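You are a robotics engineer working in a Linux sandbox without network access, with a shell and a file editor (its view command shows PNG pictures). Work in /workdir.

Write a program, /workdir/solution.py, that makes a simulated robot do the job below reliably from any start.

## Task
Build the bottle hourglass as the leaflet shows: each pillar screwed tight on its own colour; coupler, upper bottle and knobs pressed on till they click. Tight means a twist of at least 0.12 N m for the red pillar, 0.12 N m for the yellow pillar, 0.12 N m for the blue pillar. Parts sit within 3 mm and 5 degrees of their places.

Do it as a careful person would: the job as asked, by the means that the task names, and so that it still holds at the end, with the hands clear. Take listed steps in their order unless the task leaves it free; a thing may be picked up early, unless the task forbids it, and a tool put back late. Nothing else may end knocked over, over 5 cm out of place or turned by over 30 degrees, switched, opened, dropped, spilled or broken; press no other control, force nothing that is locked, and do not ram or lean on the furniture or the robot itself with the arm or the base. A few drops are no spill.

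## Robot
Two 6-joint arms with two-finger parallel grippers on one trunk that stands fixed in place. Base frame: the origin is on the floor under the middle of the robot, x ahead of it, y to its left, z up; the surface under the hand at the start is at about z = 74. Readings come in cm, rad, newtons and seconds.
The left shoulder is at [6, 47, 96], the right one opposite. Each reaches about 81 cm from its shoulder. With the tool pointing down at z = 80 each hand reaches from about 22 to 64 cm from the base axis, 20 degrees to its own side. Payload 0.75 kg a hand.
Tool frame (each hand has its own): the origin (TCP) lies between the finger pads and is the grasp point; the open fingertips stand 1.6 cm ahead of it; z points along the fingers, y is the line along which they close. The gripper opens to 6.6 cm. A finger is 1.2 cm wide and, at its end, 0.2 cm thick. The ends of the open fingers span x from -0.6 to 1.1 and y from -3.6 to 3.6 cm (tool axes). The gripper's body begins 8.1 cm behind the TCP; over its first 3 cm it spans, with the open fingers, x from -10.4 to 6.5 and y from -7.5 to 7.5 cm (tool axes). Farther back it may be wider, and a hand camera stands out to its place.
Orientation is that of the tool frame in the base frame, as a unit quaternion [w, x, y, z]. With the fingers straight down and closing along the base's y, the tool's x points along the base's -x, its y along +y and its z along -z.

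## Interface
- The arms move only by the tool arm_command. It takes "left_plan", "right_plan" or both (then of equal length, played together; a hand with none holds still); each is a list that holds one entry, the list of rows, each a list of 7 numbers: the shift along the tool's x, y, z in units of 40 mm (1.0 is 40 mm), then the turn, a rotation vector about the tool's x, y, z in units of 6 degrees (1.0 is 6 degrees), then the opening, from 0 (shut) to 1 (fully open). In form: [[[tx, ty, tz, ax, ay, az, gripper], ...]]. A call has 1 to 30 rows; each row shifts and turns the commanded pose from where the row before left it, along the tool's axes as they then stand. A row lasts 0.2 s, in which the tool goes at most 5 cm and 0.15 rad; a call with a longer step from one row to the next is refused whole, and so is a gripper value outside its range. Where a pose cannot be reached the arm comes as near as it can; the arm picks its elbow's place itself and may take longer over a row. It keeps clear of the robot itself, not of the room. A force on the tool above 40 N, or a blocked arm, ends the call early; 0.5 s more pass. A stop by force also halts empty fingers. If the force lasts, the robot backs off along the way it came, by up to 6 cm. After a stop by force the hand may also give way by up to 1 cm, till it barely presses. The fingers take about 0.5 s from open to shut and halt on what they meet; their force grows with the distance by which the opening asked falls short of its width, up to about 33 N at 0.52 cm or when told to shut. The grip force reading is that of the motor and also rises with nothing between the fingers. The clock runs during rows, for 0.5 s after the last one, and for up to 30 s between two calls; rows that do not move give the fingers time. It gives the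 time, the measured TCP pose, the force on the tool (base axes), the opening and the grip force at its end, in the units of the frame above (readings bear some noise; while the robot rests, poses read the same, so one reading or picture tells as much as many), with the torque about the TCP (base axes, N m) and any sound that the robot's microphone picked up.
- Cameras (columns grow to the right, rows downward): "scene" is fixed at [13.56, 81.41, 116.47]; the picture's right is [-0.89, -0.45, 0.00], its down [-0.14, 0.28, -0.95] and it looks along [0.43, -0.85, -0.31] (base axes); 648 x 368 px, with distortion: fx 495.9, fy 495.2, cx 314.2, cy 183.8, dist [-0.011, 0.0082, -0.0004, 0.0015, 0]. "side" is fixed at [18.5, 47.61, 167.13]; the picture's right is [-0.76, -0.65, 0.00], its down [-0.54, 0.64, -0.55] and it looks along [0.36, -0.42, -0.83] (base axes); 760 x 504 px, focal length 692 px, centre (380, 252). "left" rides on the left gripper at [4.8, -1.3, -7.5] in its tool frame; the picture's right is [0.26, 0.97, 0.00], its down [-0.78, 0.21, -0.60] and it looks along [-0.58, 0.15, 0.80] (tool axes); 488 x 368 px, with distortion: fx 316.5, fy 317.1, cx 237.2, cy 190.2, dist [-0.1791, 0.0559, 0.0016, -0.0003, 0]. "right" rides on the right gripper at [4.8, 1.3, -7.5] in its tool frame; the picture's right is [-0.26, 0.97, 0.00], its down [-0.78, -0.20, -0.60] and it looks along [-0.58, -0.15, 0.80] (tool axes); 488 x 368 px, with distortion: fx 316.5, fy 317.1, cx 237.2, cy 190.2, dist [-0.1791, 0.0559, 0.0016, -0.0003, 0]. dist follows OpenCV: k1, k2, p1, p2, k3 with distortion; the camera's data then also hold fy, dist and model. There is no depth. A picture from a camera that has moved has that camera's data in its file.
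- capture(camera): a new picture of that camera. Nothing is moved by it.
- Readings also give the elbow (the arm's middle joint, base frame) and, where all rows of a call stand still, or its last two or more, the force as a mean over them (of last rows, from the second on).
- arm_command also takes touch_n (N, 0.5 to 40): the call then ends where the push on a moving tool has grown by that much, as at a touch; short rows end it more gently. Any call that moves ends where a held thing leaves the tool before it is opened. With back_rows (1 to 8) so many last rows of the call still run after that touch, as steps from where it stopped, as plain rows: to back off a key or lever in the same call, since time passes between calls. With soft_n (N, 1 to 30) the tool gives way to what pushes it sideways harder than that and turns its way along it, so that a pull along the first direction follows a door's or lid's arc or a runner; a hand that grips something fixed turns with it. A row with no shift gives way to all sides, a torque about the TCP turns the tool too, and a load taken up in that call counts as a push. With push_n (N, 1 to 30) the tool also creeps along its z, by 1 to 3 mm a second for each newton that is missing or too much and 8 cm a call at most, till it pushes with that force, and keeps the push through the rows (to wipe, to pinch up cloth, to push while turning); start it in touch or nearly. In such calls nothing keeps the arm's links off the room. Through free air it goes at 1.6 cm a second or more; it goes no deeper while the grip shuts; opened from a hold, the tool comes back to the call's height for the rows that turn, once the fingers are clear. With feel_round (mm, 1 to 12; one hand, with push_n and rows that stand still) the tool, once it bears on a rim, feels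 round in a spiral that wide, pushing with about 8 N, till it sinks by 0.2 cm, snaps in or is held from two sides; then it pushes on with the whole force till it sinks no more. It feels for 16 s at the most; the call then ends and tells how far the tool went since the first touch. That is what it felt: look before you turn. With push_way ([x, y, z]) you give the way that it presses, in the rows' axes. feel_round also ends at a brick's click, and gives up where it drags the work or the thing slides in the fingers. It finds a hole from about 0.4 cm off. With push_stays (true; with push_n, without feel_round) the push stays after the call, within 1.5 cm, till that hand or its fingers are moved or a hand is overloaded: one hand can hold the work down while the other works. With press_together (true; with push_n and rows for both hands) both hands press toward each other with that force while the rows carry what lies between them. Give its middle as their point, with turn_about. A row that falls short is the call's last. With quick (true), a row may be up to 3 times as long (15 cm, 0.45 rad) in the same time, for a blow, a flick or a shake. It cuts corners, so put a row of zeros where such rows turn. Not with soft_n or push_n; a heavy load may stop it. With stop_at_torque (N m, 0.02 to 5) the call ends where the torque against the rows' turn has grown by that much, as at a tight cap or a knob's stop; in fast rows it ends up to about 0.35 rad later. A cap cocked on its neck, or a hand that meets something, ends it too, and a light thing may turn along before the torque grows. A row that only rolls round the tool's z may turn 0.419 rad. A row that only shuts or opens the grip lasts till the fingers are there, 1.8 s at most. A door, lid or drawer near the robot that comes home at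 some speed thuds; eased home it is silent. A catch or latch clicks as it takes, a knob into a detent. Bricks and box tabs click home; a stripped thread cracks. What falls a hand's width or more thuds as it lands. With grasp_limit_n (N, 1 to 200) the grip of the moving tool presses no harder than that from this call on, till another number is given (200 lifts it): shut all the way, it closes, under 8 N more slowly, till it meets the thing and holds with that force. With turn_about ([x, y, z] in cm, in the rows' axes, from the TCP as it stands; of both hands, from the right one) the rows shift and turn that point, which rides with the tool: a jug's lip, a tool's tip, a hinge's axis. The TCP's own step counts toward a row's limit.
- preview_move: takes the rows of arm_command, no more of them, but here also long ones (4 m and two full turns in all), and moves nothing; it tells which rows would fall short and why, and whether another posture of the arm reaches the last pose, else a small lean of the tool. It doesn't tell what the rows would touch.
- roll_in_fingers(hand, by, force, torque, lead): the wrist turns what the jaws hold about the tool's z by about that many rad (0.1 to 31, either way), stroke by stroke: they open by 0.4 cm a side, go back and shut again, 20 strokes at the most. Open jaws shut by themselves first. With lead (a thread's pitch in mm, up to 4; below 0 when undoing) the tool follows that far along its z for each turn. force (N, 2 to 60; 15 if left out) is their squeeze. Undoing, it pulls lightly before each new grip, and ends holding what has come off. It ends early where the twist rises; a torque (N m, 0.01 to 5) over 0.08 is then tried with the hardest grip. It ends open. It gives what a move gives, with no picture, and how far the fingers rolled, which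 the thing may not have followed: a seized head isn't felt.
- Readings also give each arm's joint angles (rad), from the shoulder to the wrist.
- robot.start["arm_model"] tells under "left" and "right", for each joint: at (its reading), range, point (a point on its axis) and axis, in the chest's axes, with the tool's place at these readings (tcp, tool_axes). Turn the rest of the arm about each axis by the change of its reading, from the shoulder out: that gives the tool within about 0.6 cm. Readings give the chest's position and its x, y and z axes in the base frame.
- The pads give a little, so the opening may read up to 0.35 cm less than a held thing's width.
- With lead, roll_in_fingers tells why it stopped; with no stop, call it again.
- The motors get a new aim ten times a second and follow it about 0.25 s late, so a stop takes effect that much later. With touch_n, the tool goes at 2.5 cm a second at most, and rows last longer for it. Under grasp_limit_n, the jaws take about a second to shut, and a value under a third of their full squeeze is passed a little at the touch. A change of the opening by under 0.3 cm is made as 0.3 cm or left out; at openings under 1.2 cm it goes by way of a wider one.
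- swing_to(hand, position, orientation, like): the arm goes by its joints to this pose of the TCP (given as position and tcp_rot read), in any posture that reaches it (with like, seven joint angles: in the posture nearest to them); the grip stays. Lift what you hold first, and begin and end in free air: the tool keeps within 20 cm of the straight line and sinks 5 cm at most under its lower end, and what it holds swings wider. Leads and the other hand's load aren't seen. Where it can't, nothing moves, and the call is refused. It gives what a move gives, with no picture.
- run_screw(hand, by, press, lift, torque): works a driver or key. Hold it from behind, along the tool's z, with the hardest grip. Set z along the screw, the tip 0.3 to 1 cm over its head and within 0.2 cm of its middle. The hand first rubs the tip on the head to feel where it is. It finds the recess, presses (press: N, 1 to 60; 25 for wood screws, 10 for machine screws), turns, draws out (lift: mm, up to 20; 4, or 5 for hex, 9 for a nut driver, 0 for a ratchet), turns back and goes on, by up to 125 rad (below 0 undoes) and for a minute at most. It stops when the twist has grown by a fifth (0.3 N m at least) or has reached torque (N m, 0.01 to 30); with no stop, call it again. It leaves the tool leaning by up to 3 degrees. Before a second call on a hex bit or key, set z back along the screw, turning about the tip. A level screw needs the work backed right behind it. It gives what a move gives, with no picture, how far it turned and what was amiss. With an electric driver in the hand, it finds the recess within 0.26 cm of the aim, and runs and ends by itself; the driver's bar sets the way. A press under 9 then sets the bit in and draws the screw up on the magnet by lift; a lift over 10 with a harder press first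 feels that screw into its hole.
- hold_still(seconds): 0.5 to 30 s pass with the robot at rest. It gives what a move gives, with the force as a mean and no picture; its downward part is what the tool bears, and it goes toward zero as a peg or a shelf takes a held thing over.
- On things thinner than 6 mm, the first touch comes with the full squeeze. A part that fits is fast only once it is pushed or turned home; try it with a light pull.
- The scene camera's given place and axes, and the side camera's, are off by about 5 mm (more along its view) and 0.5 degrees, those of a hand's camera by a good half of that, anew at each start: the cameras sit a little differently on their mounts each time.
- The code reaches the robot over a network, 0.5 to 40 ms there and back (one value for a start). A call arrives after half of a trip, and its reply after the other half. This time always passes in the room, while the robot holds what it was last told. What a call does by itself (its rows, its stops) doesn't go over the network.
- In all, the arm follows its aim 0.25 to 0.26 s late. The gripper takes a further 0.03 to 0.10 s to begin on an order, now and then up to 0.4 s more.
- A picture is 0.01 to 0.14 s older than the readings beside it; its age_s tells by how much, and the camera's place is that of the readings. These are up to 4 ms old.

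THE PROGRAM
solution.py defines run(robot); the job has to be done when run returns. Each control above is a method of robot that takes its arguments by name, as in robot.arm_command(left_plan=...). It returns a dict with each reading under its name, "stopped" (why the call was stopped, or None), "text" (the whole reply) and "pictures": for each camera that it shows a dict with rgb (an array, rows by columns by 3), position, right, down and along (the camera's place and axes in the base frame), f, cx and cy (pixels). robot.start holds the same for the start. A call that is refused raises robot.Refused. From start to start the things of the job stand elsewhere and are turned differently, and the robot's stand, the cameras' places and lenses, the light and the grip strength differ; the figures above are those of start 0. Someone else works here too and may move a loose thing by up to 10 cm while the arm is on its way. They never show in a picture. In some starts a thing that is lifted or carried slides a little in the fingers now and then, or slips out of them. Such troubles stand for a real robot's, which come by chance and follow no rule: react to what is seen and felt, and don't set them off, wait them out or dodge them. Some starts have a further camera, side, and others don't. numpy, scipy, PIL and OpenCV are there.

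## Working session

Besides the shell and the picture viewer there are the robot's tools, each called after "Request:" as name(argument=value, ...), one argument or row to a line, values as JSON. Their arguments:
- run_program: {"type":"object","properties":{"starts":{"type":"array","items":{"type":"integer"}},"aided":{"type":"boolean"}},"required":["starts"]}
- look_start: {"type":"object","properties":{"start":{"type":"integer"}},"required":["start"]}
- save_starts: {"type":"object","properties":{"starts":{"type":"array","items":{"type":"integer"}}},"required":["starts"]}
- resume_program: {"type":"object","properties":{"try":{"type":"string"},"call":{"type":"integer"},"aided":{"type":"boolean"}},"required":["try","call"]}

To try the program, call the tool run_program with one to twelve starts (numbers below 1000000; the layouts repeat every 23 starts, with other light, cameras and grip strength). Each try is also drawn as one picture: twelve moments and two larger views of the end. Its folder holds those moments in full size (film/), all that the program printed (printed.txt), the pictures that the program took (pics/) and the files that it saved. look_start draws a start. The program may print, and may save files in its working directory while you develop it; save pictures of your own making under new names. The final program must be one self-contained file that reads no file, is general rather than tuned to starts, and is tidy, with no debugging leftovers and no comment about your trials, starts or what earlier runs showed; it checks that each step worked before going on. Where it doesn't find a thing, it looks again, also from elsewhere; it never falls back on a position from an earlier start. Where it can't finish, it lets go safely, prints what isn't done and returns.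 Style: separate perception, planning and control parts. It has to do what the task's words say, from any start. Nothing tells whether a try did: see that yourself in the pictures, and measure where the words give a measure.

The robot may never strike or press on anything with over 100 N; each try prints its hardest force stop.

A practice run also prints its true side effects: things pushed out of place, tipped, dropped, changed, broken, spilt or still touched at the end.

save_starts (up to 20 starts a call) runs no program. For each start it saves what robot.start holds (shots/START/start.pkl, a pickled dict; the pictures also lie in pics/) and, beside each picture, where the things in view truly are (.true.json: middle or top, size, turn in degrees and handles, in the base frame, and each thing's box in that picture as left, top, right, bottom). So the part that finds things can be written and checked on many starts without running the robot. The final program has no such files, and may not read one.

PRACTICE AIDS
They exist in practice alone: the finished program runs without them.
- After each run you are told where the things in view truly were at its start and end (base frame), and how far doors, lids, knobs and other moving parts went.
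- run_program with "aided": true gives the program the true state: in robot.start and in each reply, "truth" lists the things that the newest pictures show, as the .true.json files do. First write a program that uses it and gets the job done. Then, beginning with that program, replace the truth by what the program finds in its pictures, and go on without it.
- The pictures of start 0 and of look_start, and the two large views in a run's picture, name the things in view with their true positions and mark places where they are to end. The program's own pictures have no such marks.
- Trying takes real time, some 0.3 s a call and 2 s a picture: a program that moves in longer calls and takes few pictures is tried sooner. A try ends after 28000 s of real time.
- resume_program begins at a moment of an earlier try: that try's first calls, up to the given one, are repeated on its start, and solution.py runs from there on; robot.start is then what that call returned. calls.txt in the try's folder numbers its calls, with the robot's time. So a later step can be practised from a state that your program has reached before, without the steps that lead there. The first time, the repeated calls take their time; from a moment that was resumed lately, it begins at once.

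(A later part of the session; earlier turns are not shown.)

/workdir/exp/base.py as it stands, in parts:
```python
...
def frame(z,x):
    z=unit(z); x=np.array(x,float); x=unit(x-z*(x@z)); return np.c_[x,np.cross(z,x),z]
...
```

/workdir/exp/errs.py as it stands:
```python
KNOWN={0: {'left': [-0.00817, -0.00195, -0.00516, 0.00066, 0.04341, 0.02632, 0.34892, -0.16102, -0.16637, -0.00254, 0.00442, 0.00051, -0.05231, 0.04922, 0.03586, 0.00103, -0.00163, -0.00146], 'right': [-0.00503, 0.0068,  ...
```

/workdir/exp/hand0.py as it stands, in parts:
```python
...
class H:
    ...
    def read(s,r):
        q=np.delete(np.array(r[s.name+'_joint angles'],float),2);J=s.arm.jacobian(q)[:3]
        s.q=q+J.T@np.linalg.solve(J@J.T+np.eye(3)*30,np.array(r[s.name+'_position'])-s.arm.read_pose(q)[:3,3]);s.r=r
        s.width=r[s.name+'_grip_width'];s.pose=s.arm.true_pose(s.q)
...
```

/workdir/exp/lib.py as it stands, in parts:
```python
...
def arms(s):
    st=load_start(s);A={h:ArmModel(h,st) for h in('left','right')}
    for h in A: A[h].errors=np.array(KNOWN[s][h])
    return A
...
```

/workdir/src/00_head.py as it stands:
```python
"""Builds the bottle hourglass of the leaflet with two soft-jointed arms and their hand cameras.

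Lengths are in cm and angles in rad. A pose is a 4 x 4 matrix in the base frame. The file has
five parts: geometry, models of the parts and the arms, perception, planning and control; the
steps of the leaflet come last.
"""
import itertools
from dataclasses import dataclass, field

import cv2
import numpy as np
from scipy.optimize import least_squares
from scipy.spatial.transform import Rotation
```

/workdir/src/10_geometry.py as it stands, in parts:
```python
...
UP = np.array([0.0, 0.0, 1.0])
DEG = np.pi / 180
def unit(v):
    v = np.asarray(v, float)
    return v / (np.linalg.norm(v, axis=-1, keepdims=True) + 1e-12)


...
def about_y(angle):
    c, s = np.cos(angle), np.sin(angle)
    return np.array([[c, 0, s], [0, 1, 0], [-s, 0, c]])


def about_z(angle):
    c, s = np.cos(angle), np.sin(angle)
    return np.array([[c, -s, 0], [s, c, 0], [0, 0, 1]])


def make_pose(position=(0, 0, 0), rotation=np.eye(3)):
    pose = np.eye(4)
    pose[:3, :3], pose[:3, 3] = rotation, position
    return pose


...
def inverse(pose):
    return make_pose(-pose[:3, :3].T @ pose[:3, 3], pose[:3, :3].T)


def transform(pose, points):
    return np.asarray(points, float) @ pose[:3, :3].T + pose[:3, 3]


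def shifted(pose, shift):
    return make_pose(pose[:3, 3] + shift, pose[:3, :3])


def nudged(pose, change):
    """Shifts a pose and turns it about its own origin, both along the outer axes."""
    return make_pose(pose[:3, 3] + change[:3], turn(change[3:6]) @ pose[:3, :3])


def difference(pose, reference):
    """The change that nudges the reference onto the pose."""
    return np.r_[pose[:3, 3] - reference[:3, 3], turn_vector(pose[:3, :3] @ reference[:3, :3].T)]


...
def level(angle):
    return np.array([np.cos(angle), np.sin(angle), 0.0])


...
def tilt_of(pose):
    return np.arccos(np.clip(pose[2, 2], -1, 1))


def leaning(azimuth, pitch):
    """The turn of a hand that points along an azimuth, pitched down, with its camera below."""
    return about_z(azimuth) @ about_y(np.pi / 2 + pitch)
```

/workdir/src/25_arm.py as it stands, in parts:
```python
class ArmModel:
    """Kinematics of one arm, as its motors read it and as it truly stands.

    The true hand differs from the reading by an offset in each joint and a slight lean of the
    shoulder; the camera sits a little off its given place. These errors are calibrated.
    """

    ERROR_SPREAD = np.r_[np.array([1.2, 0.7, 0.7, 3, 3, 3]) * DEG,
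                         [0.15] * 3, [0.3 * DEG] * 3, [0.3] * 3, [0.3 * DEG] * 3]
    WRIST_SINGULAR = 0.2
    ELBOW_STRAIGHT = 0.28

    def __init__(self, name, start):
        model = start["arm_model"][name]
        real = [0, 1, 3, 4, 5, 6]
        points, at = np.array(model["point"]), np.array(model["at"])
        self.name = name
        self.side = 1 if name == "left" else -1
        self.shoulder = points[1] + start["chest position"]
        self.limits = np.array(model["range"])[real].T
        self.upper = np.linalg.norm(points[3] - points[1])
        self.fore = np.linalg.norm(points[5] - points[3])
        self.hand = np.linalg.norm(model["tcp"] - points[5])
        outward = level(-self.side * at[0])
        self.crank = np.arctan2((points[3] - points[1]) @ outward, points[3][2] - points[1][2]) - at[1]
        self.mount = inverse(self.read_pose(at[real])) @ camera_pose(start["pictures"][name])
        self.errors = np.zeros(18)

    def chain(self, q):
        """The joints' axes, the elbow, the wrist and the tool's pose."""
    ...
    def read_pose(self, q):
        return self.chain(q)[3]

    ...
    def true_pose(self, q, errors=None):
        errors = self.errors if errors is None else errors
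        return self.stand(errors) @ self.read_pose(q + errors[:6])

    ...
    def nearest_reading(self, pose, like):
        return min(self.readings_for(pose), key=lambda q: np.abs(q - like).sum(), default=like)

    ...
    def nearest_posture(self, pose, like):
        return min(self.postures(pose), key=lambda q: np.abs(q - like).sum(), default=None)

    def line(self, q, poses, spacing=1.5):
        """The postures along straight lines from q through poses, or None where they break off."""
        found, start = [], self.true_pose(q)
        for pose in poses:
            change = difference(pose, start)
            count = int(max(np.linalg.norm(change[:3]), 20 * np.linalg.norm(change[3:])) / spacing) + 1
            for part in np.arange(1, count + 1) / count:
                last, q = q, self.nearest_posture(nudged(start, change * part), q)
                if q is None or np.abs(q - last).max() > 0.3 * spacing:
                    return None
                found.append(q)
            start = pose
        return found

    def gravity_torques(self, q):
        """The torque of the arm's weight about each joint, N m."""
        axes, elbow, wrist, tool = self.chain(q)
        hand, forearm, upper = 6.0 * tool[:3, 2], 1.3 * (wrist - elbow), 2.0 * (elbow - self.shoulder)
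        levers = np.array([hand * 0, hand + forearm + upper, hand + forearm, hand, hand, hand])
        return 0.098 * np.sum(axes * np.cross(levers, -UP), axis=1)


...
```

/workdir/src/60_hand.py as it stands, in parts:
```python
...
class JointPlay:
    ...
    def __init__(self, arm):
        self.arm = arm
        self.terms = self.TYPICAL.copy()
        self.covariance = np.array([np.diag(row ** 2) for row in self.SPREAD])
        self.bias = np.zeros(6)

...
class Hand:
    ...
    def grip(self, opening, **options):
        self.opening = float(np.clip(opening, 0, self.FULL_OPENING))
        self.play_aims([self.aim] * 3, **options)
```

View /workdir/v/a.png

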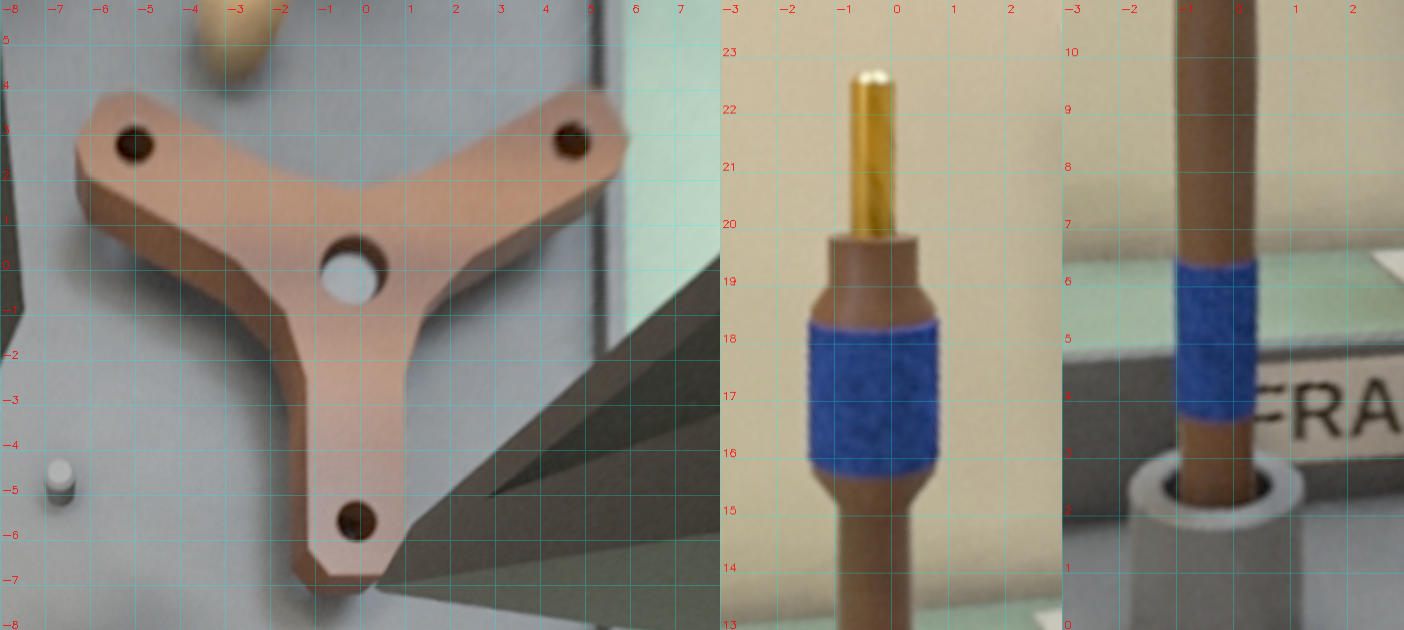

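```bash
cd /workdir; sed -i 's/^from scipy.spatial.transform import Rotation/from scipy.spatial import ConvexHull\nfrom scipy.spatial.transform import Rotation/' src/00_head.py
cat > src/20_shapes.py <<'E'


# ======================================================================================
# Models
# ======================================================================================

TABLE = 74.0
TRAY_FLOOR = 74.6
PILLAR_CIRCLE = 5.6
PILLAR_COLOURS = ("red", "yellow", "blue")


def along_polyline(corners, spacing):
    """Points about evenly spread along a chain of corners."""
    corners = np.asarray(corners, float)
    return np.vstack([np.linspace(a, b, int(np.linalg.norm(b - a) / spacing) + 1, endpoint=False)
                      for a, b in zip(corners, corners[1:])] + [corners[-1:]])


def circle(radius, count, centre=(0, 0)):
    angles = np.arange(count) * 2 * np.pi / count
    return np.c_[np.cos(angles), np.sin(angles)] * radius + centre


def at_height(points, height):
    return np.c_[points, np.full(len(points), height)]


class Outline:
    """The signed distance to polygons in a plane, read from a table."""

    CELL = 0.03

    def __init__(self, *polygons):
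        self.low, self.high = polygons[0].min(0) - 1.5, polygons[0].max(0) + 1.5
        mask = np.zeros(((self.high - self.low) / self.CELL + 2).astype(int)[::-1], np.uint8)
        cv2.fillPoly(mask, [np.round((p - self.low) / self.CELL).astype(np.int32) for p in polygons], 1)
        self.table = self.CELL * (cv2.distanceTransform(1 - mask, cv2.DIST_L2, 0)
                                  - cv2.distanceTransform(mask, cv2.DIST_L2, 0))

    def distance(self, u, v):
        near_u, near_v = np.clip(u, self.low[0], self.high[0]), np.clip(v, self.low[1], self.high[1])
        rows, columns = (near_v - self.low[1]) / self.CELL + 0.5, (near_u - self.low[0]) / self.CELL + 0.5
        return self.table[rows.astype(int), columns.astype(int)] + np.hypot(u - near_u, v - near_v)


class Convex:
    """The convex hull of some corners."""

    def __init__(self, corners, spacing=None):
        self.points = corners = np.asarray(corners, float)
        hull = ConvexHull(corners)
        self.planes = np.unique(hull.equations.round(4), axis=0)
        if spacing:
            shares = np.array([(a, b, 24 - a - b) for a in range(25) for b in range(25 - a)]) / 24
            dense = np.vstack([shares @ corners[face] for face in hull.simplices])
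            kept = np.unique(np.round(dense / spacing), axis=0, return_index=True)[1]
            self.points = np.vstack([corners, dense[kept]])

    def distance(self, points):
        return (points @ self.planes[:, :3].T + self.planes[:, 3]).max(-1)


def box(xs, ys, zs, spacing=None):
    return Convex(list(itertools.product(xs, ys, zs)), spacing)


class Lathe:
    """A turned shape. Its profile lists radius, height and the material from there to the next."""

    symmetry = 36

    def __init__(self, *profile):
        self.profile = np.array([corner[:2] for corner in profile], float)
        self.materials = [corner[2] for corner in profile]
        self.radius, self.height = self.profile.max(0)
        self.outline = Outline(np.vstack([self.profile, self.profile[:1], self.profile[:1] * [-1, 1],
                                          self.profile[::-1] * [-1, 1], self.profile[:1] * [-1, 1]]))
        self.points = np.vstack([at_height(circle(r, int(r * 7) + 4), z)
                                 for r, z in along_polyline(self.profile, 1.0)])

    def distance(self, points):
        return self.outline.distance(np.hypot(points[..., 0], points[..., 1]), points[..., 2])

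    def flipped(self):
        materials = np.roll(self.materials[::-1], -1)
        return Lathe(*[(r, self.height - z, m) for (r, z), m in zip(self.profile[::-1], materials)])


class Plate:
    """A flat shape with round holes, each given as radius and centre."""

    def __init__(self, corners, height, holes, symmetry):
        self.corners, self.height, self.holes, self.symmetry = corners, height, holes, symmetry
        self.radius = np.linalg.norm(corners, axis=1).max()
        self.outline = Outline(corners, *[circle(r, 24, centre) for r, centre in holes])
        rim = along_polyline(np.vstack([corners, corners[:1]]), 1.0)
        self.points = np.vstack([at_height(rim, 0), at_height(rim, height)])

    def distance(self, points):
        across = self.outline.distance(points[..., 0], points[..., 1])
        return np.maximum(across, np.abs(points[..., 2] - self.height / 2) - self.height / 2)


def tube(outer, inner, height, material):
    return Lathe((inner, 0, material), (outer, 0, material), (outer, height, material), (inner, height, material))


def pillar_shape(colour):
    return Lathe((0, 0, "brass"), (0.35, 0, "brass"), (0.35, 0.85, "wood"), (0.95, 0.85, "wood"),
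                 (0.95, 1.3, "wood"), (0.65, 2.5, "wood"), (0.67, 4.0, colour), (0.72, 6.6, "wood"),
                 (0.7, 10, "wood"), (0.63, 15.2, "wood"), (1.11, 16.0, colour), (1.11, 18.45, "wood"),
                 (0.78, 19.0, "wood"), (0.78, 19.9, "wood"), (0.37, 19.9, "brass"), (0.37, 22.6, "brass"),
                 (0, 22.7, "brass"))


def yoke_shape():
    half = np.array([(0.94, 1.63), (1.25, 1.43), (2.4, 1.1), (6.2, 1.1), (6.8, 0.55)])
    arm = at_height(np.vstack([half * [1, -1], half[:0:-1]]), 0)
    corners = np.vstack([arm @ about_z(k * 120 * DEG).T for k in range(3)])[:, :2]
    return Plate(corners, 1.0, [(0.75, (0, 0))] + [(0.43, centre) for centre in PILLAR_SPOTS], 3)


PILLAR_SPOTS = circle(PILLAR_CIRCLE, 3)
FOOT = Plate(circle(7.79, 60), 2.2, [(0.7, (0, 0))] + [(0.38, centre) for centre in PILLAR_SPOTS], 1)
PILLARS = {colour: pillar_shape(colour) for colour in PILLAR_COLOURS}
YOKE = yoke_shape()
CUP = Lathe((0, 0, "cork"), (0.65, 0, "cork"), (0.65, 0.8, "cork"), (2.68, 0.8, "cork"), (2.68, 2.3, "cork"),
            (2.25, 2.3, "cork"), (2.25, 1.4, "cork"), (0, 1.4, "cork"))
BOTTLE = Lathe((0, 0, "glass"), (2.18, 0, "glass"), (2.18, 5.2, "glass"), (0.9, 7.1, "glass"),
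               (0.9, 9, "glass"), (0, 9, "glass"))
COUPLER = Lathe((0.95, 0, "black"), (1.38, 0, "black"), (1.38, 2.0, "brass"), (1.38, 2.45, "black"),
                (1.38, 3.0, "black"), (0.95, 3.0, "black"))
COLLAR = tube(1.0, 0.4, 0.8, "brass")
KNOB = Lathe((0.38, 0, "beech"), (0.6, 0.1, "beech"), (0.97, 0.55, "beech"), (1.1, 1.1, "beech"),
             (0.97, 1.7, "beech"), (0.6, 2.12, "beech"), (0, 2.3, "beech"), (0, 1.2, "beech"), (0.38, 1.2, "beech"))


@dataclass(eq=False)
class Body:
    """A shape with its pose, as far as it is known."""

    name: str
    shape: object
    pose: np.ndarray = None

    @property
    def middle(self):
        return transform(self.pose, [0, 0, self.shape.height / 2])


def tray_fittings(depth, width, pegs, sockets):
    """The floor, rims, back wall, pegs and sockets of a tray, as shapes with their places on it."""
    x, y = depth / 2, width / 2
    boxes = [box((-x, x), (-y, y), (-0.6, 0)), box((x - 0.5, x), (-y, y), (0, 3.6)),
             box((-x, 0.4 - x), (-y, y), (0, 0.5)), box((-x, x), (-y, 0.4 - y), (0, 0.5)),
             box((-x, x), (y - 0.4, y), (0, 0.5))]
    return ([(shape, (0, 0)) for shape in boxes] + [(tube(0.3, 0, 1.0, "grey"), spot) for spot in pegs]
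            + [(tube(outer, 1.05, height, "grey"), spot) for outer, height, spot in sockets])


RACK_SPOTS = {"yellow": (9.5, -8), "red": (9.5, 0), "blue": (9.5, 8)}
FRAME_TRAY = tray_fittings(30, 26, itertools.product((-12, -6.7), (1, 5.2, 9.4)),
                           [(1.55, 2.5, spot) for spot in RACK_SPOTS.values()])
BOTTLE_TRAY = tray_fittings(28.5, 26, [], [(1.9, 1.5, (8.3, -6.9)), (1.9, 1.5, (-10.5, 7.7))])
ROOM = [Body("robot platform", box((-40, 18), (-70, 70), (0, 84)), np.eye(4)),
        Body("leaflet", box((73.5, 100), (-70, 70), (0, 103)), np.eye(4))]


class Gripper:
    """The hull of a hand in its tool frame: convex pieces, and points on them with their padding."""

    FINGER = ((1.47, -0.12, 0.85, 0.0, 0.2), (-3.6, -1.9, 1.85, 0.44, 2.25),
              (-5.1, -2.58, 2.7, 0.57, 2.5), (-6.0, -1.85, 1.9, 0.65, 2.3), (-7.5, -1.85, 1.85, 0.0, 2.3))

    def __init__(self, side):
        levels = [np.array([(x, y, z) for x in (x0, x1) for y in (y0, y1)]) for z, x0, x1, y0, y1 in self.FINGER]
        stretches = (np.vstack(levels[:2]), 0.5), (np.vstack(levels[1:4]), 0.8), (np.vstack(levels[3:]), 1.3)
        self.fingers = [(Convex(corners * [1, way, 1], spacing), way)
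                        for corners, spacing in stretches for way in (1, -1)]
        self.housing = [box((-1.65, 1.65), (-7.6, 7.6), (-9.9, -7.5), 1.6),
                        box((1.6, 6.35), (-1.3 * side - 1, -1.3 * side + 1), (-10.5, -7.2), 1.3),
                        box((-10.5, -4), (-2.5, 2.5), (-14.2, -9), 2.4),
                        box((-3.8, 2.9), (-3, 3), (-22, -8.7), 3)]

    def pieces(self, opening):
        """The convex pieces, each with its place in the tool frame."""
        return ([(shape, np.array([0, way * opening / 2, 0])) for shape, way in self.fingers]
                + [(shape, np.zeros(3)) for shape in self.housing])

    def cloud(self, opening):
        pieces = self.pieces(opening)
        padding = [np.full(len(shape.points), 0.4 * (shape in self.housing)) for shape, _ in pieces]
        return np.vstack([shape.points + place for shape, place in pieces]), np.concatenate(padding)
E
python - <<'E'
exec(open('/workdir/exp/lib.py').read())
g=Gripper(1);print([len(s.points) for s,_ in g.pieces(2)],len(PILLARS['red'].points),len(CUP.points),len(YOKE.points),len(BOTTLE.points))
print(CUP.distance(np.array([[0,0,2.],[0,0,1],[3,0,2],[2.4,0,2],[9,0,2]])),COLLAR.distance(np.array([[0,0,.4],[.7,0,.4],[0,0,0]])),YOKE.distance(np.array([[5.6,0,.5],[3,0,.5],[3,2,.5]])))
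print(CUP.flipped().profile,COUPLER.flipped().materials,COUPLER.flipped().profile)
E
```

```text
[192, 192, 94, 94, 26, 26, 74, 50, 34, 50] 265 182 110 223
[ 0.6  -0.45  0.3  -0.18  6.32] [ 0.39 -0.33 -0.03] [ 0.39 -0.5   0.9 ]
[[0.   0.9 ]
 [2.25 0.9 ]
 [2.25 0.  ]
 [2.68 0.  ]
 [2.68 1.5 ]
 [0.65 1.5 ]
 [0.65 2.3 ]
 [0.   2.3 ]] [np.str_('black'), np.str_('black'), np.str_('brass'), np.str_('black'), np.str_('black'), np.str_('black')] [[0.95 0.  ]
 [1.38 0.  ]
 [1.38 0.55]
 [1.38 1.  ]
 [1.38 3.  ]
 [0.95 3.  ]]
```

```bash
cd /workdir; python - <<'E'
import re
s=open('src/25_arm.py').read()
old=s[s.index('    def line(self'):s.index('    def gravity_torques')]
new='''    def trace(self, q, poses, spacing=1.5):
        """The postures along straight lines from q through poses; None marks where they break off."""
        start = self.true_pose(q)
        for pose in poses:
            change = difference(pose, start)
            count = int(max(np.linalg.norm(change[:3]), 20 * np.linalg.norm(change[3:])) / spacing) + 1
            for part in np.arange(1, count + 1) / count:
                last, q = q, self.nearest_posture(nudged(start, change * part), q)
                if q is None or np.abs(q - last).max() > 0.3 * spacing:
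                    yield None
                    return
                yield q
            start = pose

    def line(self, q, poses):
        found = list(self.trace(q, poses))
        return None if found[-1] is None else found

    def strain(self, q):
        """How ill a posture suits fine work: a straight wrist or elbow, or a twisted forearm."""
        return (4 * max(0.0, 0.35 - abs(q[4])) + 2 * max(0.0, 0.55 - q[2] + self.crank)
                + 0.1 * abs(q[3]) + 0.5 * max(0.0, abs(q[3]) - 1.9) + 0.5 * max(0.0, abs(q[4]) - 1.3))

    def links(self, q):
        """The poses of the upper arm, the forearm and the tool, each with z along it."""
        _, elbow, wrist, tool = self.chain(q + self.errors[:6])
        waist = about_z(-self.side * (q[0] + self.errors[0]))
        stand = self.stand(self.errors)
        return (stand @ make_pose(self.shoulder, waist @ about_y(q[1] + self.crank)),
                stand @ make_pose(elbow, waist @ about_y(q[1] + q[2])), stand @ tool)

'''
s=s.replace(old,new).replace('    WRIST_SINGULAR = 0.2\n','')
s=s.replace('''        self.errors = np.zeros(18)
''','''        self.errors = np.zeros(18)
        self.gripper = Gripper(self.side)
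''')
s=s.replace('''    def gravity_torques''','''    def bodies(self, q, opening):
        upper, forearm, tool = self.links(q)
        return ([Body("finger" if shape not in self.gripper.housing else "hand", shape, tool @ make_pose(place))
                 for shape, place in self.gripper.pieces(opening)]
                + [Body("arm", self.LINK, upper), Body("arm", self.LINK, forearm)])

    def gravity_torques''').replace('''    ELBOW_STRAIGHT = 0.28
''','''    ELBOW_STRAIGHT = 0.28
    LINK = box((-4, 4), (-4, 4), (-3, 32))
''')
open('src/25_arm.py','w').write(s)
E
cat > src/50_planning.py <<'E'


# ======================================================================================
# Planning
# ======================================================================================

@dataclass
class Load:
    """What a hand has between its fingers: their opening, and a shape with its pose in the tool frame."""

    opening: float
    shape: object = None
    pose: np.ndarray = None
    lean: float = np.pi


class Space:
    """The room that one arm has among obstacles."""

    FAR, SAFE, FREE = 3.0, 2.2, 1.5
    FOREARM = np.outer(np.arange(4, 32, 3), UP)

    def __init__(self, arm, obstacles):
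        self.arm = arm
        self.obstacles = [(body.shape, inverse(body.pose)) for body in obstacles]
        corners = [transform(body.pose, body.shape.points) for body in obstacles]
        self.low = np.array([c.min(0) for c in corners]) - self.FAR
        self.high = np.array([c.max(0) for c in corners]) + self.FAR

    def gaps(self, postures, load):
        """The least distance to anything at each posture, up to FAR."""
        cloud, padding = self.arm.gripper.cloud(load.opening)
        if load.shape is not None:
            cloud = np.vstack([cloud, transform(load.pose, load.shape.points)])
        padding = np.r_[padding, np.zeros(len(cloud) - len(padding)), np.full(len(self.FOREARM), 4.5)]
        links = [self.arm.links(q) for q in postures]
        points = np.array([np.vstack([transform(tool, cloud), transform(forearm, self.FOREARM)])
                           for _, forearm, tool in links], np.float32)
        gaps = np.minimum((points[..., 2] - padding).min(1) - TABLE, self.FAR)
        lows, highs = points.min(1) - 2, points.max(1) + 2
        for (shape, into), low, high in zip(self.obstacles, self.low, self.high):
            near = np.flatnonzero(np.all((highs > low) & (lows < high), axis=1))
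            if len(near):
                within = np.all(np.abs(points[near] - (low + high) / 2) < (high - low) / 2 + padding[:, None], axis=2)
                rows, columns = np.nonzero(within)
                distances = shape.distance(transform(into, points[near[rows], columns])) - padding[columns]
                np.minimum.at(gaps, near[rows], distances)
        return gaps

    def way_out(self, q, load, lift=0.0, ways=()):
        """The roomiest straight way from a tight spot into free air, as its least gap and its postures."""
        pose = self.arm.true_pose(q)
        lifted = shifted(pose, lift * UP)
        rise = self.arm.line(q, [lifted]) if lift else [q]
        if rise is None:
            return -np.inf, []
        start = self.gaps(rise, Load(load.opening)).min()
        back = -pose[:3, 2]
        best = -np.inf, 0, []
        for way in [back, UP, unit(back + UP), unit(back * [1, 1, 0] + 0.05 * UP), *ways]:
            line = [rise[-1]] + [p for p in self.arm.trace(rise[-1], [shifted(lifted, 19 * way)], 1.2) if p is not None]
            gaps = self.gaps(line, load)
            free = np.flatnonzero((gaps >= self.FREE) & (np.arange(len(line)) * 1.2 + lift > 2))
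            if len(free):
                least = min(start, gaps[1:free[0] + 1].min(initial=self.FREE))
                merit = min(start, least, 1.0) + 0.2 * min(gaps[1:free[0] + 1].mean() if free[0] else 1, 1) - 0.01 * free[0]
                best = max(best, (merit, least, [q] + rise[:-1] * bool(lift) + line[not lift:free[0] + 1]), key=lambda b: b[0])
        return (best[1], best[2]) if best[2] else (-np.inf, [])

    def swing_path(self, start, end):
        steps = np.abs(end - start) @ [40, 40, 30, 10, 15, 8] / 2.5
        return list(np.linspace(start, end, int(steps) + 2))

    def detours(self, q):
        """Postures like q, drawn up and back."""
        pose = self.arm.read_pose(q)
        inward = unit((self.arm.shoulder - pose[:3, 3]) * [1, 1, 0])
        found = [q]
        for up, back in list(itertools.product((0, 5, 12, 22), (0, 7, 17)))[1:]:
            via = np.r_[self.arm.nearest_reading(shifted(pose, up * UP + back * inward), q)[:3], q[3:]]
            via[4] -= (via[1:3] - q[1:3]).sum() * np.cos(q[3])
            if np.any(via != q) and np.all(via > self.arm.limits[0] + 0.06) and np.all(via < self.arm.limits[1] - 0.06):
                found.append(via)
        return found

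    def route(self, start, end, load):
        """The postures to swing through from start to end, or None."""
        ends = [(self.arm.true_pose(q)[:3, 3], gap) for q, gap in zip((start, end), self.gaps([start, end], load))]
        known = {}

        def clear(a, b):
            key = a.tobytes() + b.tobytes()
            if key not in known:
                path = self.swing_path(a, b)
                poses = np.array([self.arm.true_pose(q) for q in path])
                needed = np.minimum(self.SAFE, np.min([min(gap, self.FREE) - 0.3 + 0.15 * np.linalg.norm(
                    poses[:, :3, 3] - place, axis=1) for place, gap in ends], axis=0))
                upright = load.shape is None or max(tilt_of(pose @ load.pose) for pose in poses) <= load.lean
                known[key] = (upright and np.all(self.gaps(path[::4], load) >= needed[::4])
                              and np.all(self.gaps(path, load) >= needed))
            return known[key]

        def legs(*stops):
            return [(a, b) for a, b in zip(stops, stops[1:]) if np.any(a != b)]

        routes = [legs(start, a, b, end) for a in self.detours(start) for b in self.detours(end)]
        for route in sorted(routes, key=lambda r: sum(len(self.swing_path(*leg)) + 6 for leg in r)):
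            if all(clear(*leg) for leg in route[:1] + route[::-1]):
                return [b for _, b in route]
        return None


@dataclass
class Grip:
    """A way to hold a part: the tool's pose in the part's frame, the width there and the opening to come with."""

    pose: np.ndarray
    width: float
    opening: float
    drawback: float = 0.0


def grips(spot, pitches, width, opening, depth=0.0, azimuth=0.0):
    """Grips on a spot of a part, which lies `depth` ahead of the TCP; the first pitch is liked best."""
    return [Grip(make_pose(spot, leaning(azimuth, pitch * DEG)) @ make_pose([-0.35, 0, -depth]),
                 width, opening, 0.004 * abs(pitch - pitches[0])) for pitch in pitches]


@dataclass
class Stance:
    """A posture at a part, with the ways between it and free air, each starting at that posture."""

    merit: float
    q: np.ndarray
    loaded: list
    empty: list


def best_stance(space, shape, pose, grip, lift, opening, ways=(), least=0.08):
    """Finds the best turn round a part's axis at which to take it from a pose or leave it there."""
    held = Load(grip.width, shape, inverse(grip.pose))
    turns = np.arange(shape.symmetry) * 2 * np.pi / shape.symmetry
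    postures = [q for angle in turns for q in space.arm.postures(pose @ make_pose(rotation=about_z(angle)) @ grip.pose)
                if abs(q[3]) < 2.4]
    if not postures:
        return None
    gaps = np.minimum(space.gaps(postures, Load(opening)), space.gaps(postures, Load(grip.width)))
    merits = np.minimum(gaps, 1.0) - [space.arm.strain(q) for q in postures]
    around = Space(space.arm, space.bodies + [Body("part", shape, pose)])
    best = None
    for k in [k for k in np.argsort(-merits) if gaps[k] > least][:6]:
        if best and best.merit > merits[k] - 0.05:
            break
        loaded_gap, loaded = space.way_out(postures[k], held, lift, ways)
        empty_gap, empty = around.way_out(postures[k], Load(opening), 0, ways)
        gap = min(loaded_gap, gaps[k], empty_gap + 0.7)
        merit = min(gap, 1.0) - space.arm.strain(postures[k])
        if min(loaded_gap, empty_gap) > least and (best is None or merit > best.merit):
            best = Stance(merit, postures[k], loaded, empty)
    return best
E
sed -i 's/^        self.arm = arm\n        self.obstacles/XX/' src/50_planning.py
python - <<'E'
s=open('/workdir/src/50_planning.py').read()
s=s.replace("        self.arm = arm\n        self.obstacles","        self.arm, self.bodies = arm, list(obstacles)\n        self.obstacles")
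s=s.replace("    symmetry = 36","    symmetry = 48")
open('/workdir/src/50_planning.py','w').write(s)
s=open('/workdir/src/20_shapes.py').read()
s=s.replace("    symmetry = 36","    symmetry = 48")
open('/workdir/src/20_shapes.py','w').write(s)
E
cat > exp/a14.py <<'E'
exec(open('/workdir/exp/lib.py').read())
A=arms(0)
def struct(c,yaw):
    F=make_pose([*c,74],about_z(yaw*DEG));return F,[Body('foot',FOOT,F)]+[Body(n,PILLARS[n],F@make_pose([*s,1.35])) for n,s in zip(PILLAR_COLOURS,PILLAR_SPOTS)]
def show(tag,sp,shape,pose,G,lift,ways,op=None):
    o=[]
    for g in G:
        t=time.time();s=best_stance(sp,shape,pose,g,lift,op or g.opening,ways)
        o.append('   --   ' if s is None else '%5.2f/%.2f'%(s.merit,sp.gaps([s.q],Load(op or g.opening))[0]))
    print(tag,*o,'%.2fs'%(time.time()-t))
for yaw in range(0,120,20):
    F,B=struct((30,1),yaw);ways=[F[:3,:3]@level((60+120*k)*DEG) for k in range(3)];B=B+ROOM;print('yaw',yaw)
    sp=Space(A['right'],B);cup=F@make_pose([0,0,1.4])
    show(' cup   ',sp,CUP,cup,[g for y in(2.46,-2.46) for g in grips([0,y,1.85],(30,40,50,60),0.43,1.1,1.1)],1.3,ways)
    B.append(Body('cup',CUP,cup));sp=Space(A['right'],B);bot=F@make_pose([0,0,2.8])
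    show(' sand  ',sp,BOTTLE,bot,grips([0,0,8.1],(10,20,30,40,50),1.6,2.4,0.3),1.6,ways)
    B.append(Body('b',BOTTLE,bot));sp=Space(A['right'],B);cp=F@make_pose([0,0,10.3])
    show(' coupl ',sp,COUPLER,cp,grips([0,0,1.7],(10,20,30,40),2.6,3.2,0.7),2.2,ways)
    B.append(Body('c',COUPLER,cp));sp=Space(A['right'],B);cp=F@make_pose([0,0,11.8])
    show(' empty ',sp,BOTTLE.flipped(),cp,grips([0,0,8.0],(40,50,60,70,80),4.2,4.9,0.6),2.2,ways)
E
python exp/a14.py
```

```text
yaw 0
 cup       --       --       --       --       --       --       --       --    0.02s
 sand    0.71/0.87  0.61/0.75  0.35/0.60  0.35/0.50    --    0.03s
 coupl   0.44/0.58  0.34/0.41    --       --    0.04s
 empty   0.55/0.93  0.83/0.87  0.95/1.37  1.00/1.30  0.99/1.04 0.09s
yaw 20
 cup       --       --       --       --       --       --       --       --    0.02s
 sand    0.58/0.87  0.52/0.75  0.31/0.60  0.34/0.50    --    0.03s
 coupl   0.39/0.75  0.28/0.41    --       --    0.03s
 empty   0.55/0.86  0.87/1.20  0.96/1.37  1.00/1.30  0.99/1.04 0.09s
yaw 40
 cup       --       --       --       --       --       --       --       --    0.02s
 sand    0.16/0.95  0.67/0.75  0.38/0.60  0.30/0.50    --    0.03s
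 coupl   0.38/0.62  0.22/0.41    --       --    0.04s
 empty   0.73/0.83  0.82/1.20  0.94/1.37  0.98/1.30  0.96/1.04 0.09s
yaw 60
 cup       --       --       --       --       --       --       --       --    0.02s
 sand    0.11/0.95  0.74/0.75  0.47/0.60 -0.51/0.12    --    0.03s
 coupl   0.44/0.58  0.26/0.48    --       --    0.03s
 empty   0.73/0.83  0.80/1.20  0.92/1.37  0.97/1.30  0.91/1.04 0.08s
yaw 80
 cup       --       --       --       --       --       --       --       --    0.02s
 sand    0.81/0.87  0.68/0.75  0.39/0.60  0.28/0.50    --    0.03s
 coupl   0.39/0.72  0.20/0.48    --       --    0.03s
 empty   0.73/0.83  0.80/1.20  0.91/1.37  0.97/1.30  0.93/1.04 0.08s
yaw 100
 cup       --       --       --       --       --       --       --       --    0.02s
 sand    0.76/0.87  0.62/0.75  0.33/0.60  0.32/0.50    --    0.03s
 coupl   0.38/0.62  0.27/0.41    --       --    0.04s
 empty   0.72/0.83  0.79/0.87  0.92/1.37  0.98/1.30  0.97/1.04 0.09s
```

```bash
cd /workdir; cat > exp/a15.py <<'E'
exec(open('/workdir/exp/lib.py').read())
g=Gripper(-1)
P=[make_pose([*s,-0.05]) for s in PILLAR_SPOTS]
def gap(T,op,pill=True):
    c,pad=g.cloud(op);w=transform(T,c)
    return min((PILLARS['red'].distance(transform(inverse(p),w))-pad).min() for p in P) if pill else CUP.distance(w).min()
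for pitch in (30,40,50,60,70,80,90):
  for fwd in (0,0.5):
    o=[]
    for op in (0.43,0.9):
        G=grips([fwd,2.42,1.9],(pitch,),0.43,1.1,1.1)[0].pose
        gs=[gap(make_pose(rotation=about_z(a*DEG))@G,op) for a in range(-60,60,3)]
        o+=['op %.1f cup %.2f pillars %.2f at %d'%(op,gap(G,op,False),max(gs),-60+3*np.argmax(gs))]
    print(pitch,fwd,*o,'zmin %.2f'%transform(G,g.cloud(1)[0])[:,2].min())
print('outer')
for pitch in (20,25,30,40):
  for d in (1.1,1.4,1.9):
    G=grips([0,0,1.7],(pitch,),0.43,1.1,d)[0].pose;gs=[gap(make_pose(rotation=about_z(a*DEG))@G,5.3) for a in range(-60,60,3)];print(pitch,d,'%.2f'%max(gs),'zmin %.2f'%transform(G,g.cloud(1)[0])[:,2].min())
E
python exp/a15.py
```

```text
30 0 op 0.4 cup -0.24 pillars 1.26 at 24 op 0.9 cup -0.24 pillars 1.16 at 27 zmin 0.85
30 0.5 op 0.4 cup -0.21 pillars 0.83 at 24 op 0.9 cup -0.21 pillars 0.75 at 24 zmin 0.85
40 0 op 0.4 cup -0.24 pillars -0.19 at 39 op 0.9 cup -0.15 pillars -0.19 at 39 zmin 1.28
40 0.5 op 0.4 cup -0.24 pillars -0.22 at 15 op 0.9 cup -0.15 pillars -0.34 at -33 zmin 1.28
50 0 op 0.4 cup -0.15 pillars -0.43 at 39 op 0.9 cup -0.15 pillars -0.43 at 39 zmin 1.30
50 0.5 op 0.4 cup -0.24 pillars -0.43 at 39 op 0.9 cup -0.15 pillars -0.43 at 39 zmin 1.30
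60 0 op 0.4 cup -0.12 pillars -0.43 at 24 op 0.9 cup -0.12 pillars -0.51 at 24 zmin 1.33
60 0.5 op 0.4 cup -0.24 pillars -0.49 at 15 op 0.9 cup -0.12 pillars -0.53 at 30 zmin 1.33
70 0 op 0.4 cup -0.07 pillars -0.25 at 45 op 0.9 cup -0.06 pillars -0.25 at 45 zmin 1.38
70 0.5 op 0.4 cup -0.24 pillars -0.34 at -39 op 0.9 cup -0.06 pillars -0.34 at -39 zmin 1.38
80 0 op 0.4 cup -0.06 pillars -0.37 at 36 op 0.9 cup 0.03 pillars -0.42 at 36 zmin 1.45
80 0.5 op 0.4 cup -0.21 pillars -0.43 at 33 op 0.9 cup -0.03 pillars -0.43 at 42 zmin 1.45
90 0 op 0.4 cup -0.06 pillars -0.16 at 33 op 0.9 cup 0.12 pillars -0.34 at 33 zmin 1.53
90 0.5 op 0.4 cup -0.21 pillars -0.19 at 36 op 0.9 cup -0.06 pillars -0.31 at 36 zmin 1.53
outer
20 1.1 0.38 zmin -1.10
20 1.4 0.65 zmin -1.00
20 1.9 0.93 zmin -0.83
25 1.1 -0.31 zmin -0.23
25 1.4 -0.25 zmin -0.10
25 1.9 -0.01 zmin 0.11
30 1.1 -0.10 zmin 0.65
30 1.4 -0.01 zmin 0.80
30 1.9 -0.33 zmin 1.05
40 1.1 -0.43 zmin 1.08
40 1.4 -0.28 zmin 1.27
40 1.9 0.08 zmin 1.59
```

```bash
cd /workdir; cat > exp/a15.py <<'E'
exec(open('/workdir/exp/lib.py').read())
g=Gripper(-1)
P=[make_pose([*s,-0.05]) for s in PILLAR_SPOTS]
def gap(T,op,pill=True):
    c,pad=g.cloud(op);w=transform(T,c)
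    return min((PILLARS['red'].distance(transform(inverse(p),w))-pad).min() for p in P) if pill else CUP.distance(w).min()
for sy in (1,-1):
 for pitch in (30,33,36,39):
  for tip in (0.5,0.9,1.3):
    o=[]
    for op in (0.4,1.0,1.4):
        T=make_pose([tip,sy*2.38,1.7],leaning(0,pitch*DEG))@make_pose([-0.85,0,-1.47])
        gs=[gap(make_pose(rotation=about_z(a*DEG))@T,op) for a in range(-60,60,3)]
        o+=['| op %.1f cup %5.2f pil %5.2f at %d'%(op,gap(T,op,False),max(gs),-60+3*np.argmax(gs))]
    print(sy,pitch,tip,*o,'cam z %.2f'%transform(T,g.housing[1].points)[:,2].min())
E
python exp/a15.py
```

```text
1 30 0.5 | op 0.4 cup -0.09 pil  0.89 at 24 | op 1.0 cup  0.09 pil  0.76 at 24 | op 1.4 cup  0.13 pil  0.71 at 27 cam z 1.27
1 30 0.9 | op 0.4 cup -0.15 pil  0.53 at 24 | op 1.0 cup  0.15 pil  0.47 at 24 | op 1.4 cup  0.24 pil  0.36 at 24 cam z 1.27
1 30 1.3 | op 0.4 cup -0.24 pil  0.14 at 24 | op 1.0 cup -0.09 pil  0.14 at 24 | op 1.4 cup  0.12 pil  0.09 at 24 cam z 1.27
1 33 0.5 | op 0.4 cup -0.09 pil  0.41 at 27 | op 1.0 cup  0.18 pil  0.41 at 27 | op 1.4 cup  0.22 pil  0.41 at 27 cam z 1.81
1 33 0.9 | op 0.4 cup -0.15 pil  0.02 at 27 | op 1.0 cup  0.15 pil  0.02 at 27 | op 1.4 cup  0.21 pil  0.02 at 27 cam z 1.81
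1 33 1.3 | op 0.4 cup -0.24 pil -0.34 at 27 | op 1.0 cup -0.09 pil -0.30 at -33 | op 1.4 cup  0.12 pil -0.22 at -33 cam z 1.81
1 36 0.5 | op 0.4 cup -0.09 pil -0.10 at 30 | op 1.0 cup  0.20 pil -0.10 at 30 | op 1.4 cup  0.30 pil -0.10 at 30 cam z 2.35
1 36 0.9 | op 0.4 cup -0.15 pil -0.34 at 9 | op 1.0 cup  0.15 pil -0.33 at -33 | op 1.4 cup  0.18 pil -0.22 at -33 cam z 2.35
1 36 1.3 | op 0.4 cup -0.24 pil -0.36 at 12 | op 1.0 cup -0.09 pil -0.45 at 12 | op 1.4 cup  0.12 pil -0.34 at -30 cam z 2.35
1 39 0.5 | op 0.4 cup -0.09 pil -0.24 at 12 | op 1.0 cup  0.16 pil -0.33 at -33 | op 1.4 cup  0.28 pil -0.22 at -33 cam z 2.88
1 39 0.9 | op 0.4 cup -0.15 pil -0.15 at 15 | op 1.0 cup  0.15 pil -0.36 at 18 | op 1.4 cup  0.15 pil -0.37 at -30 cam z 2.88
1 39 1.3 | op 0.4 cup -0.24 pil -0.13 at 18 | op 1.0 cup -0.09 pil -0.33 at 18 | op 1.4 cup  0.12 pil -0.45 at 18 cam z 2.88
-1 30 0.5 | op 0.4 cup -0.09 pil  1.22 at -30 | op 1.0 cup  0.09 pil  1.14 at -30 | op 1.4 cup  0.13 pil  0.99 at -30 cam z 1.27
-1 30 0.9 | op 0.4 cup -0.15 pil  0.83 at -30 | op 1.0 cup  0.15 pil  0.83 at -30 | op 1.4 cup  0.24 pil  0.78 at -30 cam z 1.27
-1 30 1.3 | op 0.4 cup -0.24 pil  0.44 at -27 | op 1.0 cup -0.09 pil  0.44 at -27 | op 1.4 cup  0.12 pil  0.41 at -30 cam z 1.27
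-1 33 0.5 | op 0.4 cup -0.09 pil  0.71 at -30 | op 1.0 cup  0.18 pil  0.71 at -30 | op 1.4 cup  0.22 pil  0.71 at -30 cam z 1.81
-1 33 0.9 | op 0.4 cup -0.15 pil  0.35 at -30 | op 1.0 cup  0.15 pil  0.35 at -30 | op 1.4 cup  0.21 pil  0.35 at -30 cam z 1.81
-1 33 1.3 | op 0.4 cup -0.24 pil -0.01 at -30 | op 1.0 cup -0.09 pil -0.01 at -30 | op 1.4 cup  0.12 pil -0.01 at -30 cam z 1.81
-1 36 0.5 | op 0.4 cup -0.09 pil  0.23 at -33 | op 1.0 cup  0.20 pil  0.23 at -33 | op 1.4 cup  0.30 pil  0.23 at -33 cam z 2.35
-1 36 0.9 | op 0.4 cup -0.15 pil -0.13 at -33 | op 1.0 cup  0.15 pil -0.13 at -33 | op 1.4 cup  0.18 pil -0.13 at -33 cam z 2.35
-1 36 1.3 | op 0.4 cup -0.24 pil -0.43 at -48 | op 1.0 cup -0.09 pil -0.39 at 6 | op 1.4 cup  0.12 pil -0.43 at -48 cam z 2.35
-1 39 0.5 | op 0.4 cup -0.09 pil -0.34 at -45 | op 1.0 cup  0.16 pil -0.34 at -45 | op 1.4 cup  0.28 pil -0.34 at -45 cam z 2.88
-1 39 0.9 | op 0.4 cup -0.15 pil -0.19 at -48 | op 1.0 cup  0.15 pil -0.19 at -48 | op 1.4 cup  0.15 pil -0.33 at -48 cam z 2.88
-1 39 1.3 | op 0.4 cup -0.24 pil -0.28 at -51 | op 1.0 cup -0.09 pil -0.30 at -51 | op 1.4 cup  0.12 pil -0.37 at -48 cam z 2.88
```

```bash
cd /workdir; python - <<'E'
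s=open('src/50_planning.py').read()
old=s[s.index('    def way_out'):s.index('    def swing_path')]
new='''    def way_out(self, q, load, lift=0.0, ways=()):
        """The roomiest way from a tight spot into free air: up by `lift`, then along a line or two.

        It gives the least gap on the way and the postures, from q on.
        """
        pose = self.arm.true_pose(q)
        lifted = shifted(pose, lift * UP)
        rise = self.arm.line(q, [lifted]) if lift else []
        if rise is None:
            return -np.inf, []
        rise = [q] + rise
        start, back = self.gaps(rise, Load(load.opening)).min(), -pose[:3, 2]
        flat = unit(back * [1, 1, 0] + 0.05 * UP)
        choices = [[19 * way] for way in (back, unit(back + UP), flat, *ways)]
        best = -np.inf, -np.inf, []
        for shifts in choices + [[26 * UP], [0.7 * flat + UP, 0.7 * flat + 26 * UP]]:
            traced = self.arm.trace(rise[-1], [shifted(lifted, shift) for shift in shifts], 1.2)
            line, gaps = [], np.zeros(0)
            while not np.any(gaps[1:] >= self.FREE) and gaps.min(initial=np.inf) > max(best[0] - 0.1, 0):
                more = [p for p in itertools.islice(traced, 4) if p is not None]
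                if not more:
                    break
                line, gaps = line + more, np.r_[gaps, self.gaps(more, load)]
            if np.any(gaps[1:] >= self.FREE):
                count = np.argmax(gaps[1:] >= self.FREE) + 2
                least = min(start, gaps[:count].min())
                merit = min(least, 1.0) + 0.1 * min(gaps[:count].min(), 1.0) - 0.008 * count
                if merit > best[0]:
                    best = merit, least, rise + line[:count]
        return best[1:]

'''
s=s.replace(old,new)
open('src/50_planning.py','w').write(s)
s=open('src/20_shapes.py').read()
s=s.replace("0.4 * (shape in self.housing)","0.2 * (shape in self.housing)")
open('src/20_shapes.py','w').write(s)
s=open('exp/a14.py').read()
s=s.replace("[g for y in(2.46,-2.46) for g in grips([0,y,1.85],(30,40,50,60),0.43,1.1,1.1)]","[g for d in(0.8,1.1) for g in grips([0,0,1.8],(27,30,33),5.3,6.2,d)]")
open('exp/a14.py','w').write(s)
E
python exp/a14.py | grep -v empty
```

```text
yaw 0
 cup       --       --       --       --       --       --    0.02s
 sand    0.71/0.87  0.61/0.75  0.35/0.60  0.35/0.50  0.05/0.13 0.08s
 coupl   0.44/0.58  0.44/0.61    --       --    0.03s
yaw 20
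 cup       --       --       --       --       --       --    0.03s
 sand    0.58/0.87  0.52/0.75  0.32/0.60  0.34/0.50  0.06/0.13 0.08s
 coupl   0.39/0.75  0.38/0.61    --       --    0.03s
yaw 40
 cup       --       --       --       --       --       --    0.02s
 sand    0.16/1.05  0.67/0.75  0.38/0.60  0.30/0.50  0.03/0.13 0.08s
 coupl   0.38/0.62  0.32/0.61    --       --    0.03s
yaw 60
 cup       --       --       --       --       --       --    0.03s
 sand    0.11/1.05  0.74/0.75  0.47/0.60 -0.51/0.12 -0.43/0.13 0.08s
 coupl   0.44/0.58  0.26/0.48    --       --    0.03s
yaw 80
 cup       --       --       --       --       --       --    0.03s
 sand    0.81/0.87  0.68/0.75  0.39/0.60  0.28/0.50  0.05/0.13 0.08s
 coupl   0.39/0.72  0.20/0.48    --       --    0.03s
yaw 100
 cup       --       --       --       --       --       --    0.02s
 sand    0.76/0.87  0.62/0.75  0.33/0.60  0.32/0.50  0.04/0.13 0.08s
 coupl   0.38/0.62  0.37/0.61    --       --    0.03s
```

```bash
cd /workdir; cat > exp/a15.py <<'E'
exec(open('/workdir/exp/lib.py').read())
g=Gripper(-1)
P=[make_pose([*s,-0.05]) for s in PILLAR_SPOTS]
def gap(T,op):
    o=[]
    for s,pl in g.pieces(op):
        w=transform(T,s.points+pl);o.append(min((PILLARS['red'].distance(transform(inverse(p),w))).min() for p in P))
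    return np.array(o)
G=grips([0,0,1.8],(30,),0.43,1.1,1.1)[0].pose
for a in range(-90,-29,6): print(a,gap(make_pose(rotation=about_z(a*DEG))@G,6.0))
E
python exp/a15.py
```

```text
-90 [ 1.23 -0.06  2.25 -0.06  4.34  0.15  1.56  3.6  -0.84  0.9 ]
-84 [ 1.41  0.54  2.83  0.54  4.7   0.57  1.14  3.04 -0.78  0.78]
-78 [ 1.54  1.11  3.4   1.11  4.12  0.87  0.9   2.52 -0.21  0.99]
-72 [1.61 1.71 3.96 1.68 3.53 1.32 0.84 2.07 0.3  1.38]
-66 [1.75 2.22 3.43 2.26 2.95 1.83 0.63 1.71 0.27 1.56]
-60 [1.96 1.96 2.85 2.85 2.37 2.37 0.75 1.53 0.03 1.83]
-54 [ 2.22  1.75  2.26  3.43  1.83  2.95  0.81  1.56 -0.36  1.86]
-48 [ 1.71  1.61  1.68  3.96  1.32  3.53  0.75  1.8  -0.48  1.38]
-42 [ 1.11  1.54  1.11  3.4   0.87  4.12  0.96  1.86 -0.45  0.99]
-36 [ 0.54  1.41  0.54  2.83  0.57  4.7   1.11  2.01 -0.06  0.78]
-30 [-0.06  1.23 -0.06  2.25  0.15  4.34  1.38  2.32  0.35  0.9 ]
```

```bash
cd /workdir
sed -i 's/\[g for d in(0.8,1.1) for g in grips(\[0,0,1.8\],(27,30,33),5.3,6.2,d)\]/[g for y in(2.38,-2.38) for g in grips([0.15,y,2.55],(29,31,33),0.5,1.3,0.6)]/' exp/a14.py; sed -i 's/box((-10.5, -4), (-2.5, 2.5), (-14.2, -9), 2.4)/box((-10.5, -4), (-2.3, 2.3), (-14.2, -9.2), 1.6)/' src/20_shapes.py; python exp/a14.py | grep -v empty
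```

```text
yaw 0
 cup     0.46/0.67  0.29/0.49  0.19/0.31  0.77/0.89  0.76/0.87  0.73/0.86 0.07s
 sand    0.71/0.87  0.61/0.75  0.35/0.60  0.35/0.50  0.05/0.13 0.07s
 coupl   0.44/0.58  0.42/0.43    --       --    0.03s
yaw 20
 cup       --       --       --     0.73/0.89  0.73/0.87  0.72/0.86 0.08s
 sand    0.58/0.87  0.52/0.75  0.32/0.60  0.34/0.50  0.06/0.13 0.08s
 coupl   0.39/0.75  0.36/0.43    --       --    0.03s
yaw 40
 cup       --       --       --     0.77/0.89  0.76/0.87  0.75/0.86 0.07s
 sand    0.16/1.05  0.67/0.75  0.38/0.60  0.30/0.50  0.03/0.13 0.07s
 coupl   0.38/0.62  0.30/0.43    --       --    0.04s
yaw 60
 cup     0.58/0.67  0.39/0.49  0.24/0.31    --     0.46/0.72  0.29/0.49 0.08s
 sand    0.11/1.05  0.74/0.75  0.47/0.60 -0.51/0.12 -0.43/0.13 0.09s
 coupl   0.44/0.58  0.26/0.48    --       --    0.03s
yaw 80
 cup     0.52/0.67  0.33/0.49  0.17/0.31    --     0.41/0.42  0.10/0.14 0.13s
 sand    0.81/0.87  0.68/0.75  0.39/0.60  0.28/0.50  0.05/0.13 0.07s
 coupl   0.39/0.72  0.20/0.48    --       --    0.03s
yaw 100
 cup     0.55/0.67  0.37/0.49  0.19/0.31  0.84/0.89  0.83/0.87  0.81/0.86 0.07s
 sand    0.76/0.87  0.62/0.75  0.33/0.60  0.32/0.50  0.04/0.13 0.07s
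 coupl   0.38/0.62  0.35/0.43    --       --    0.03s
```

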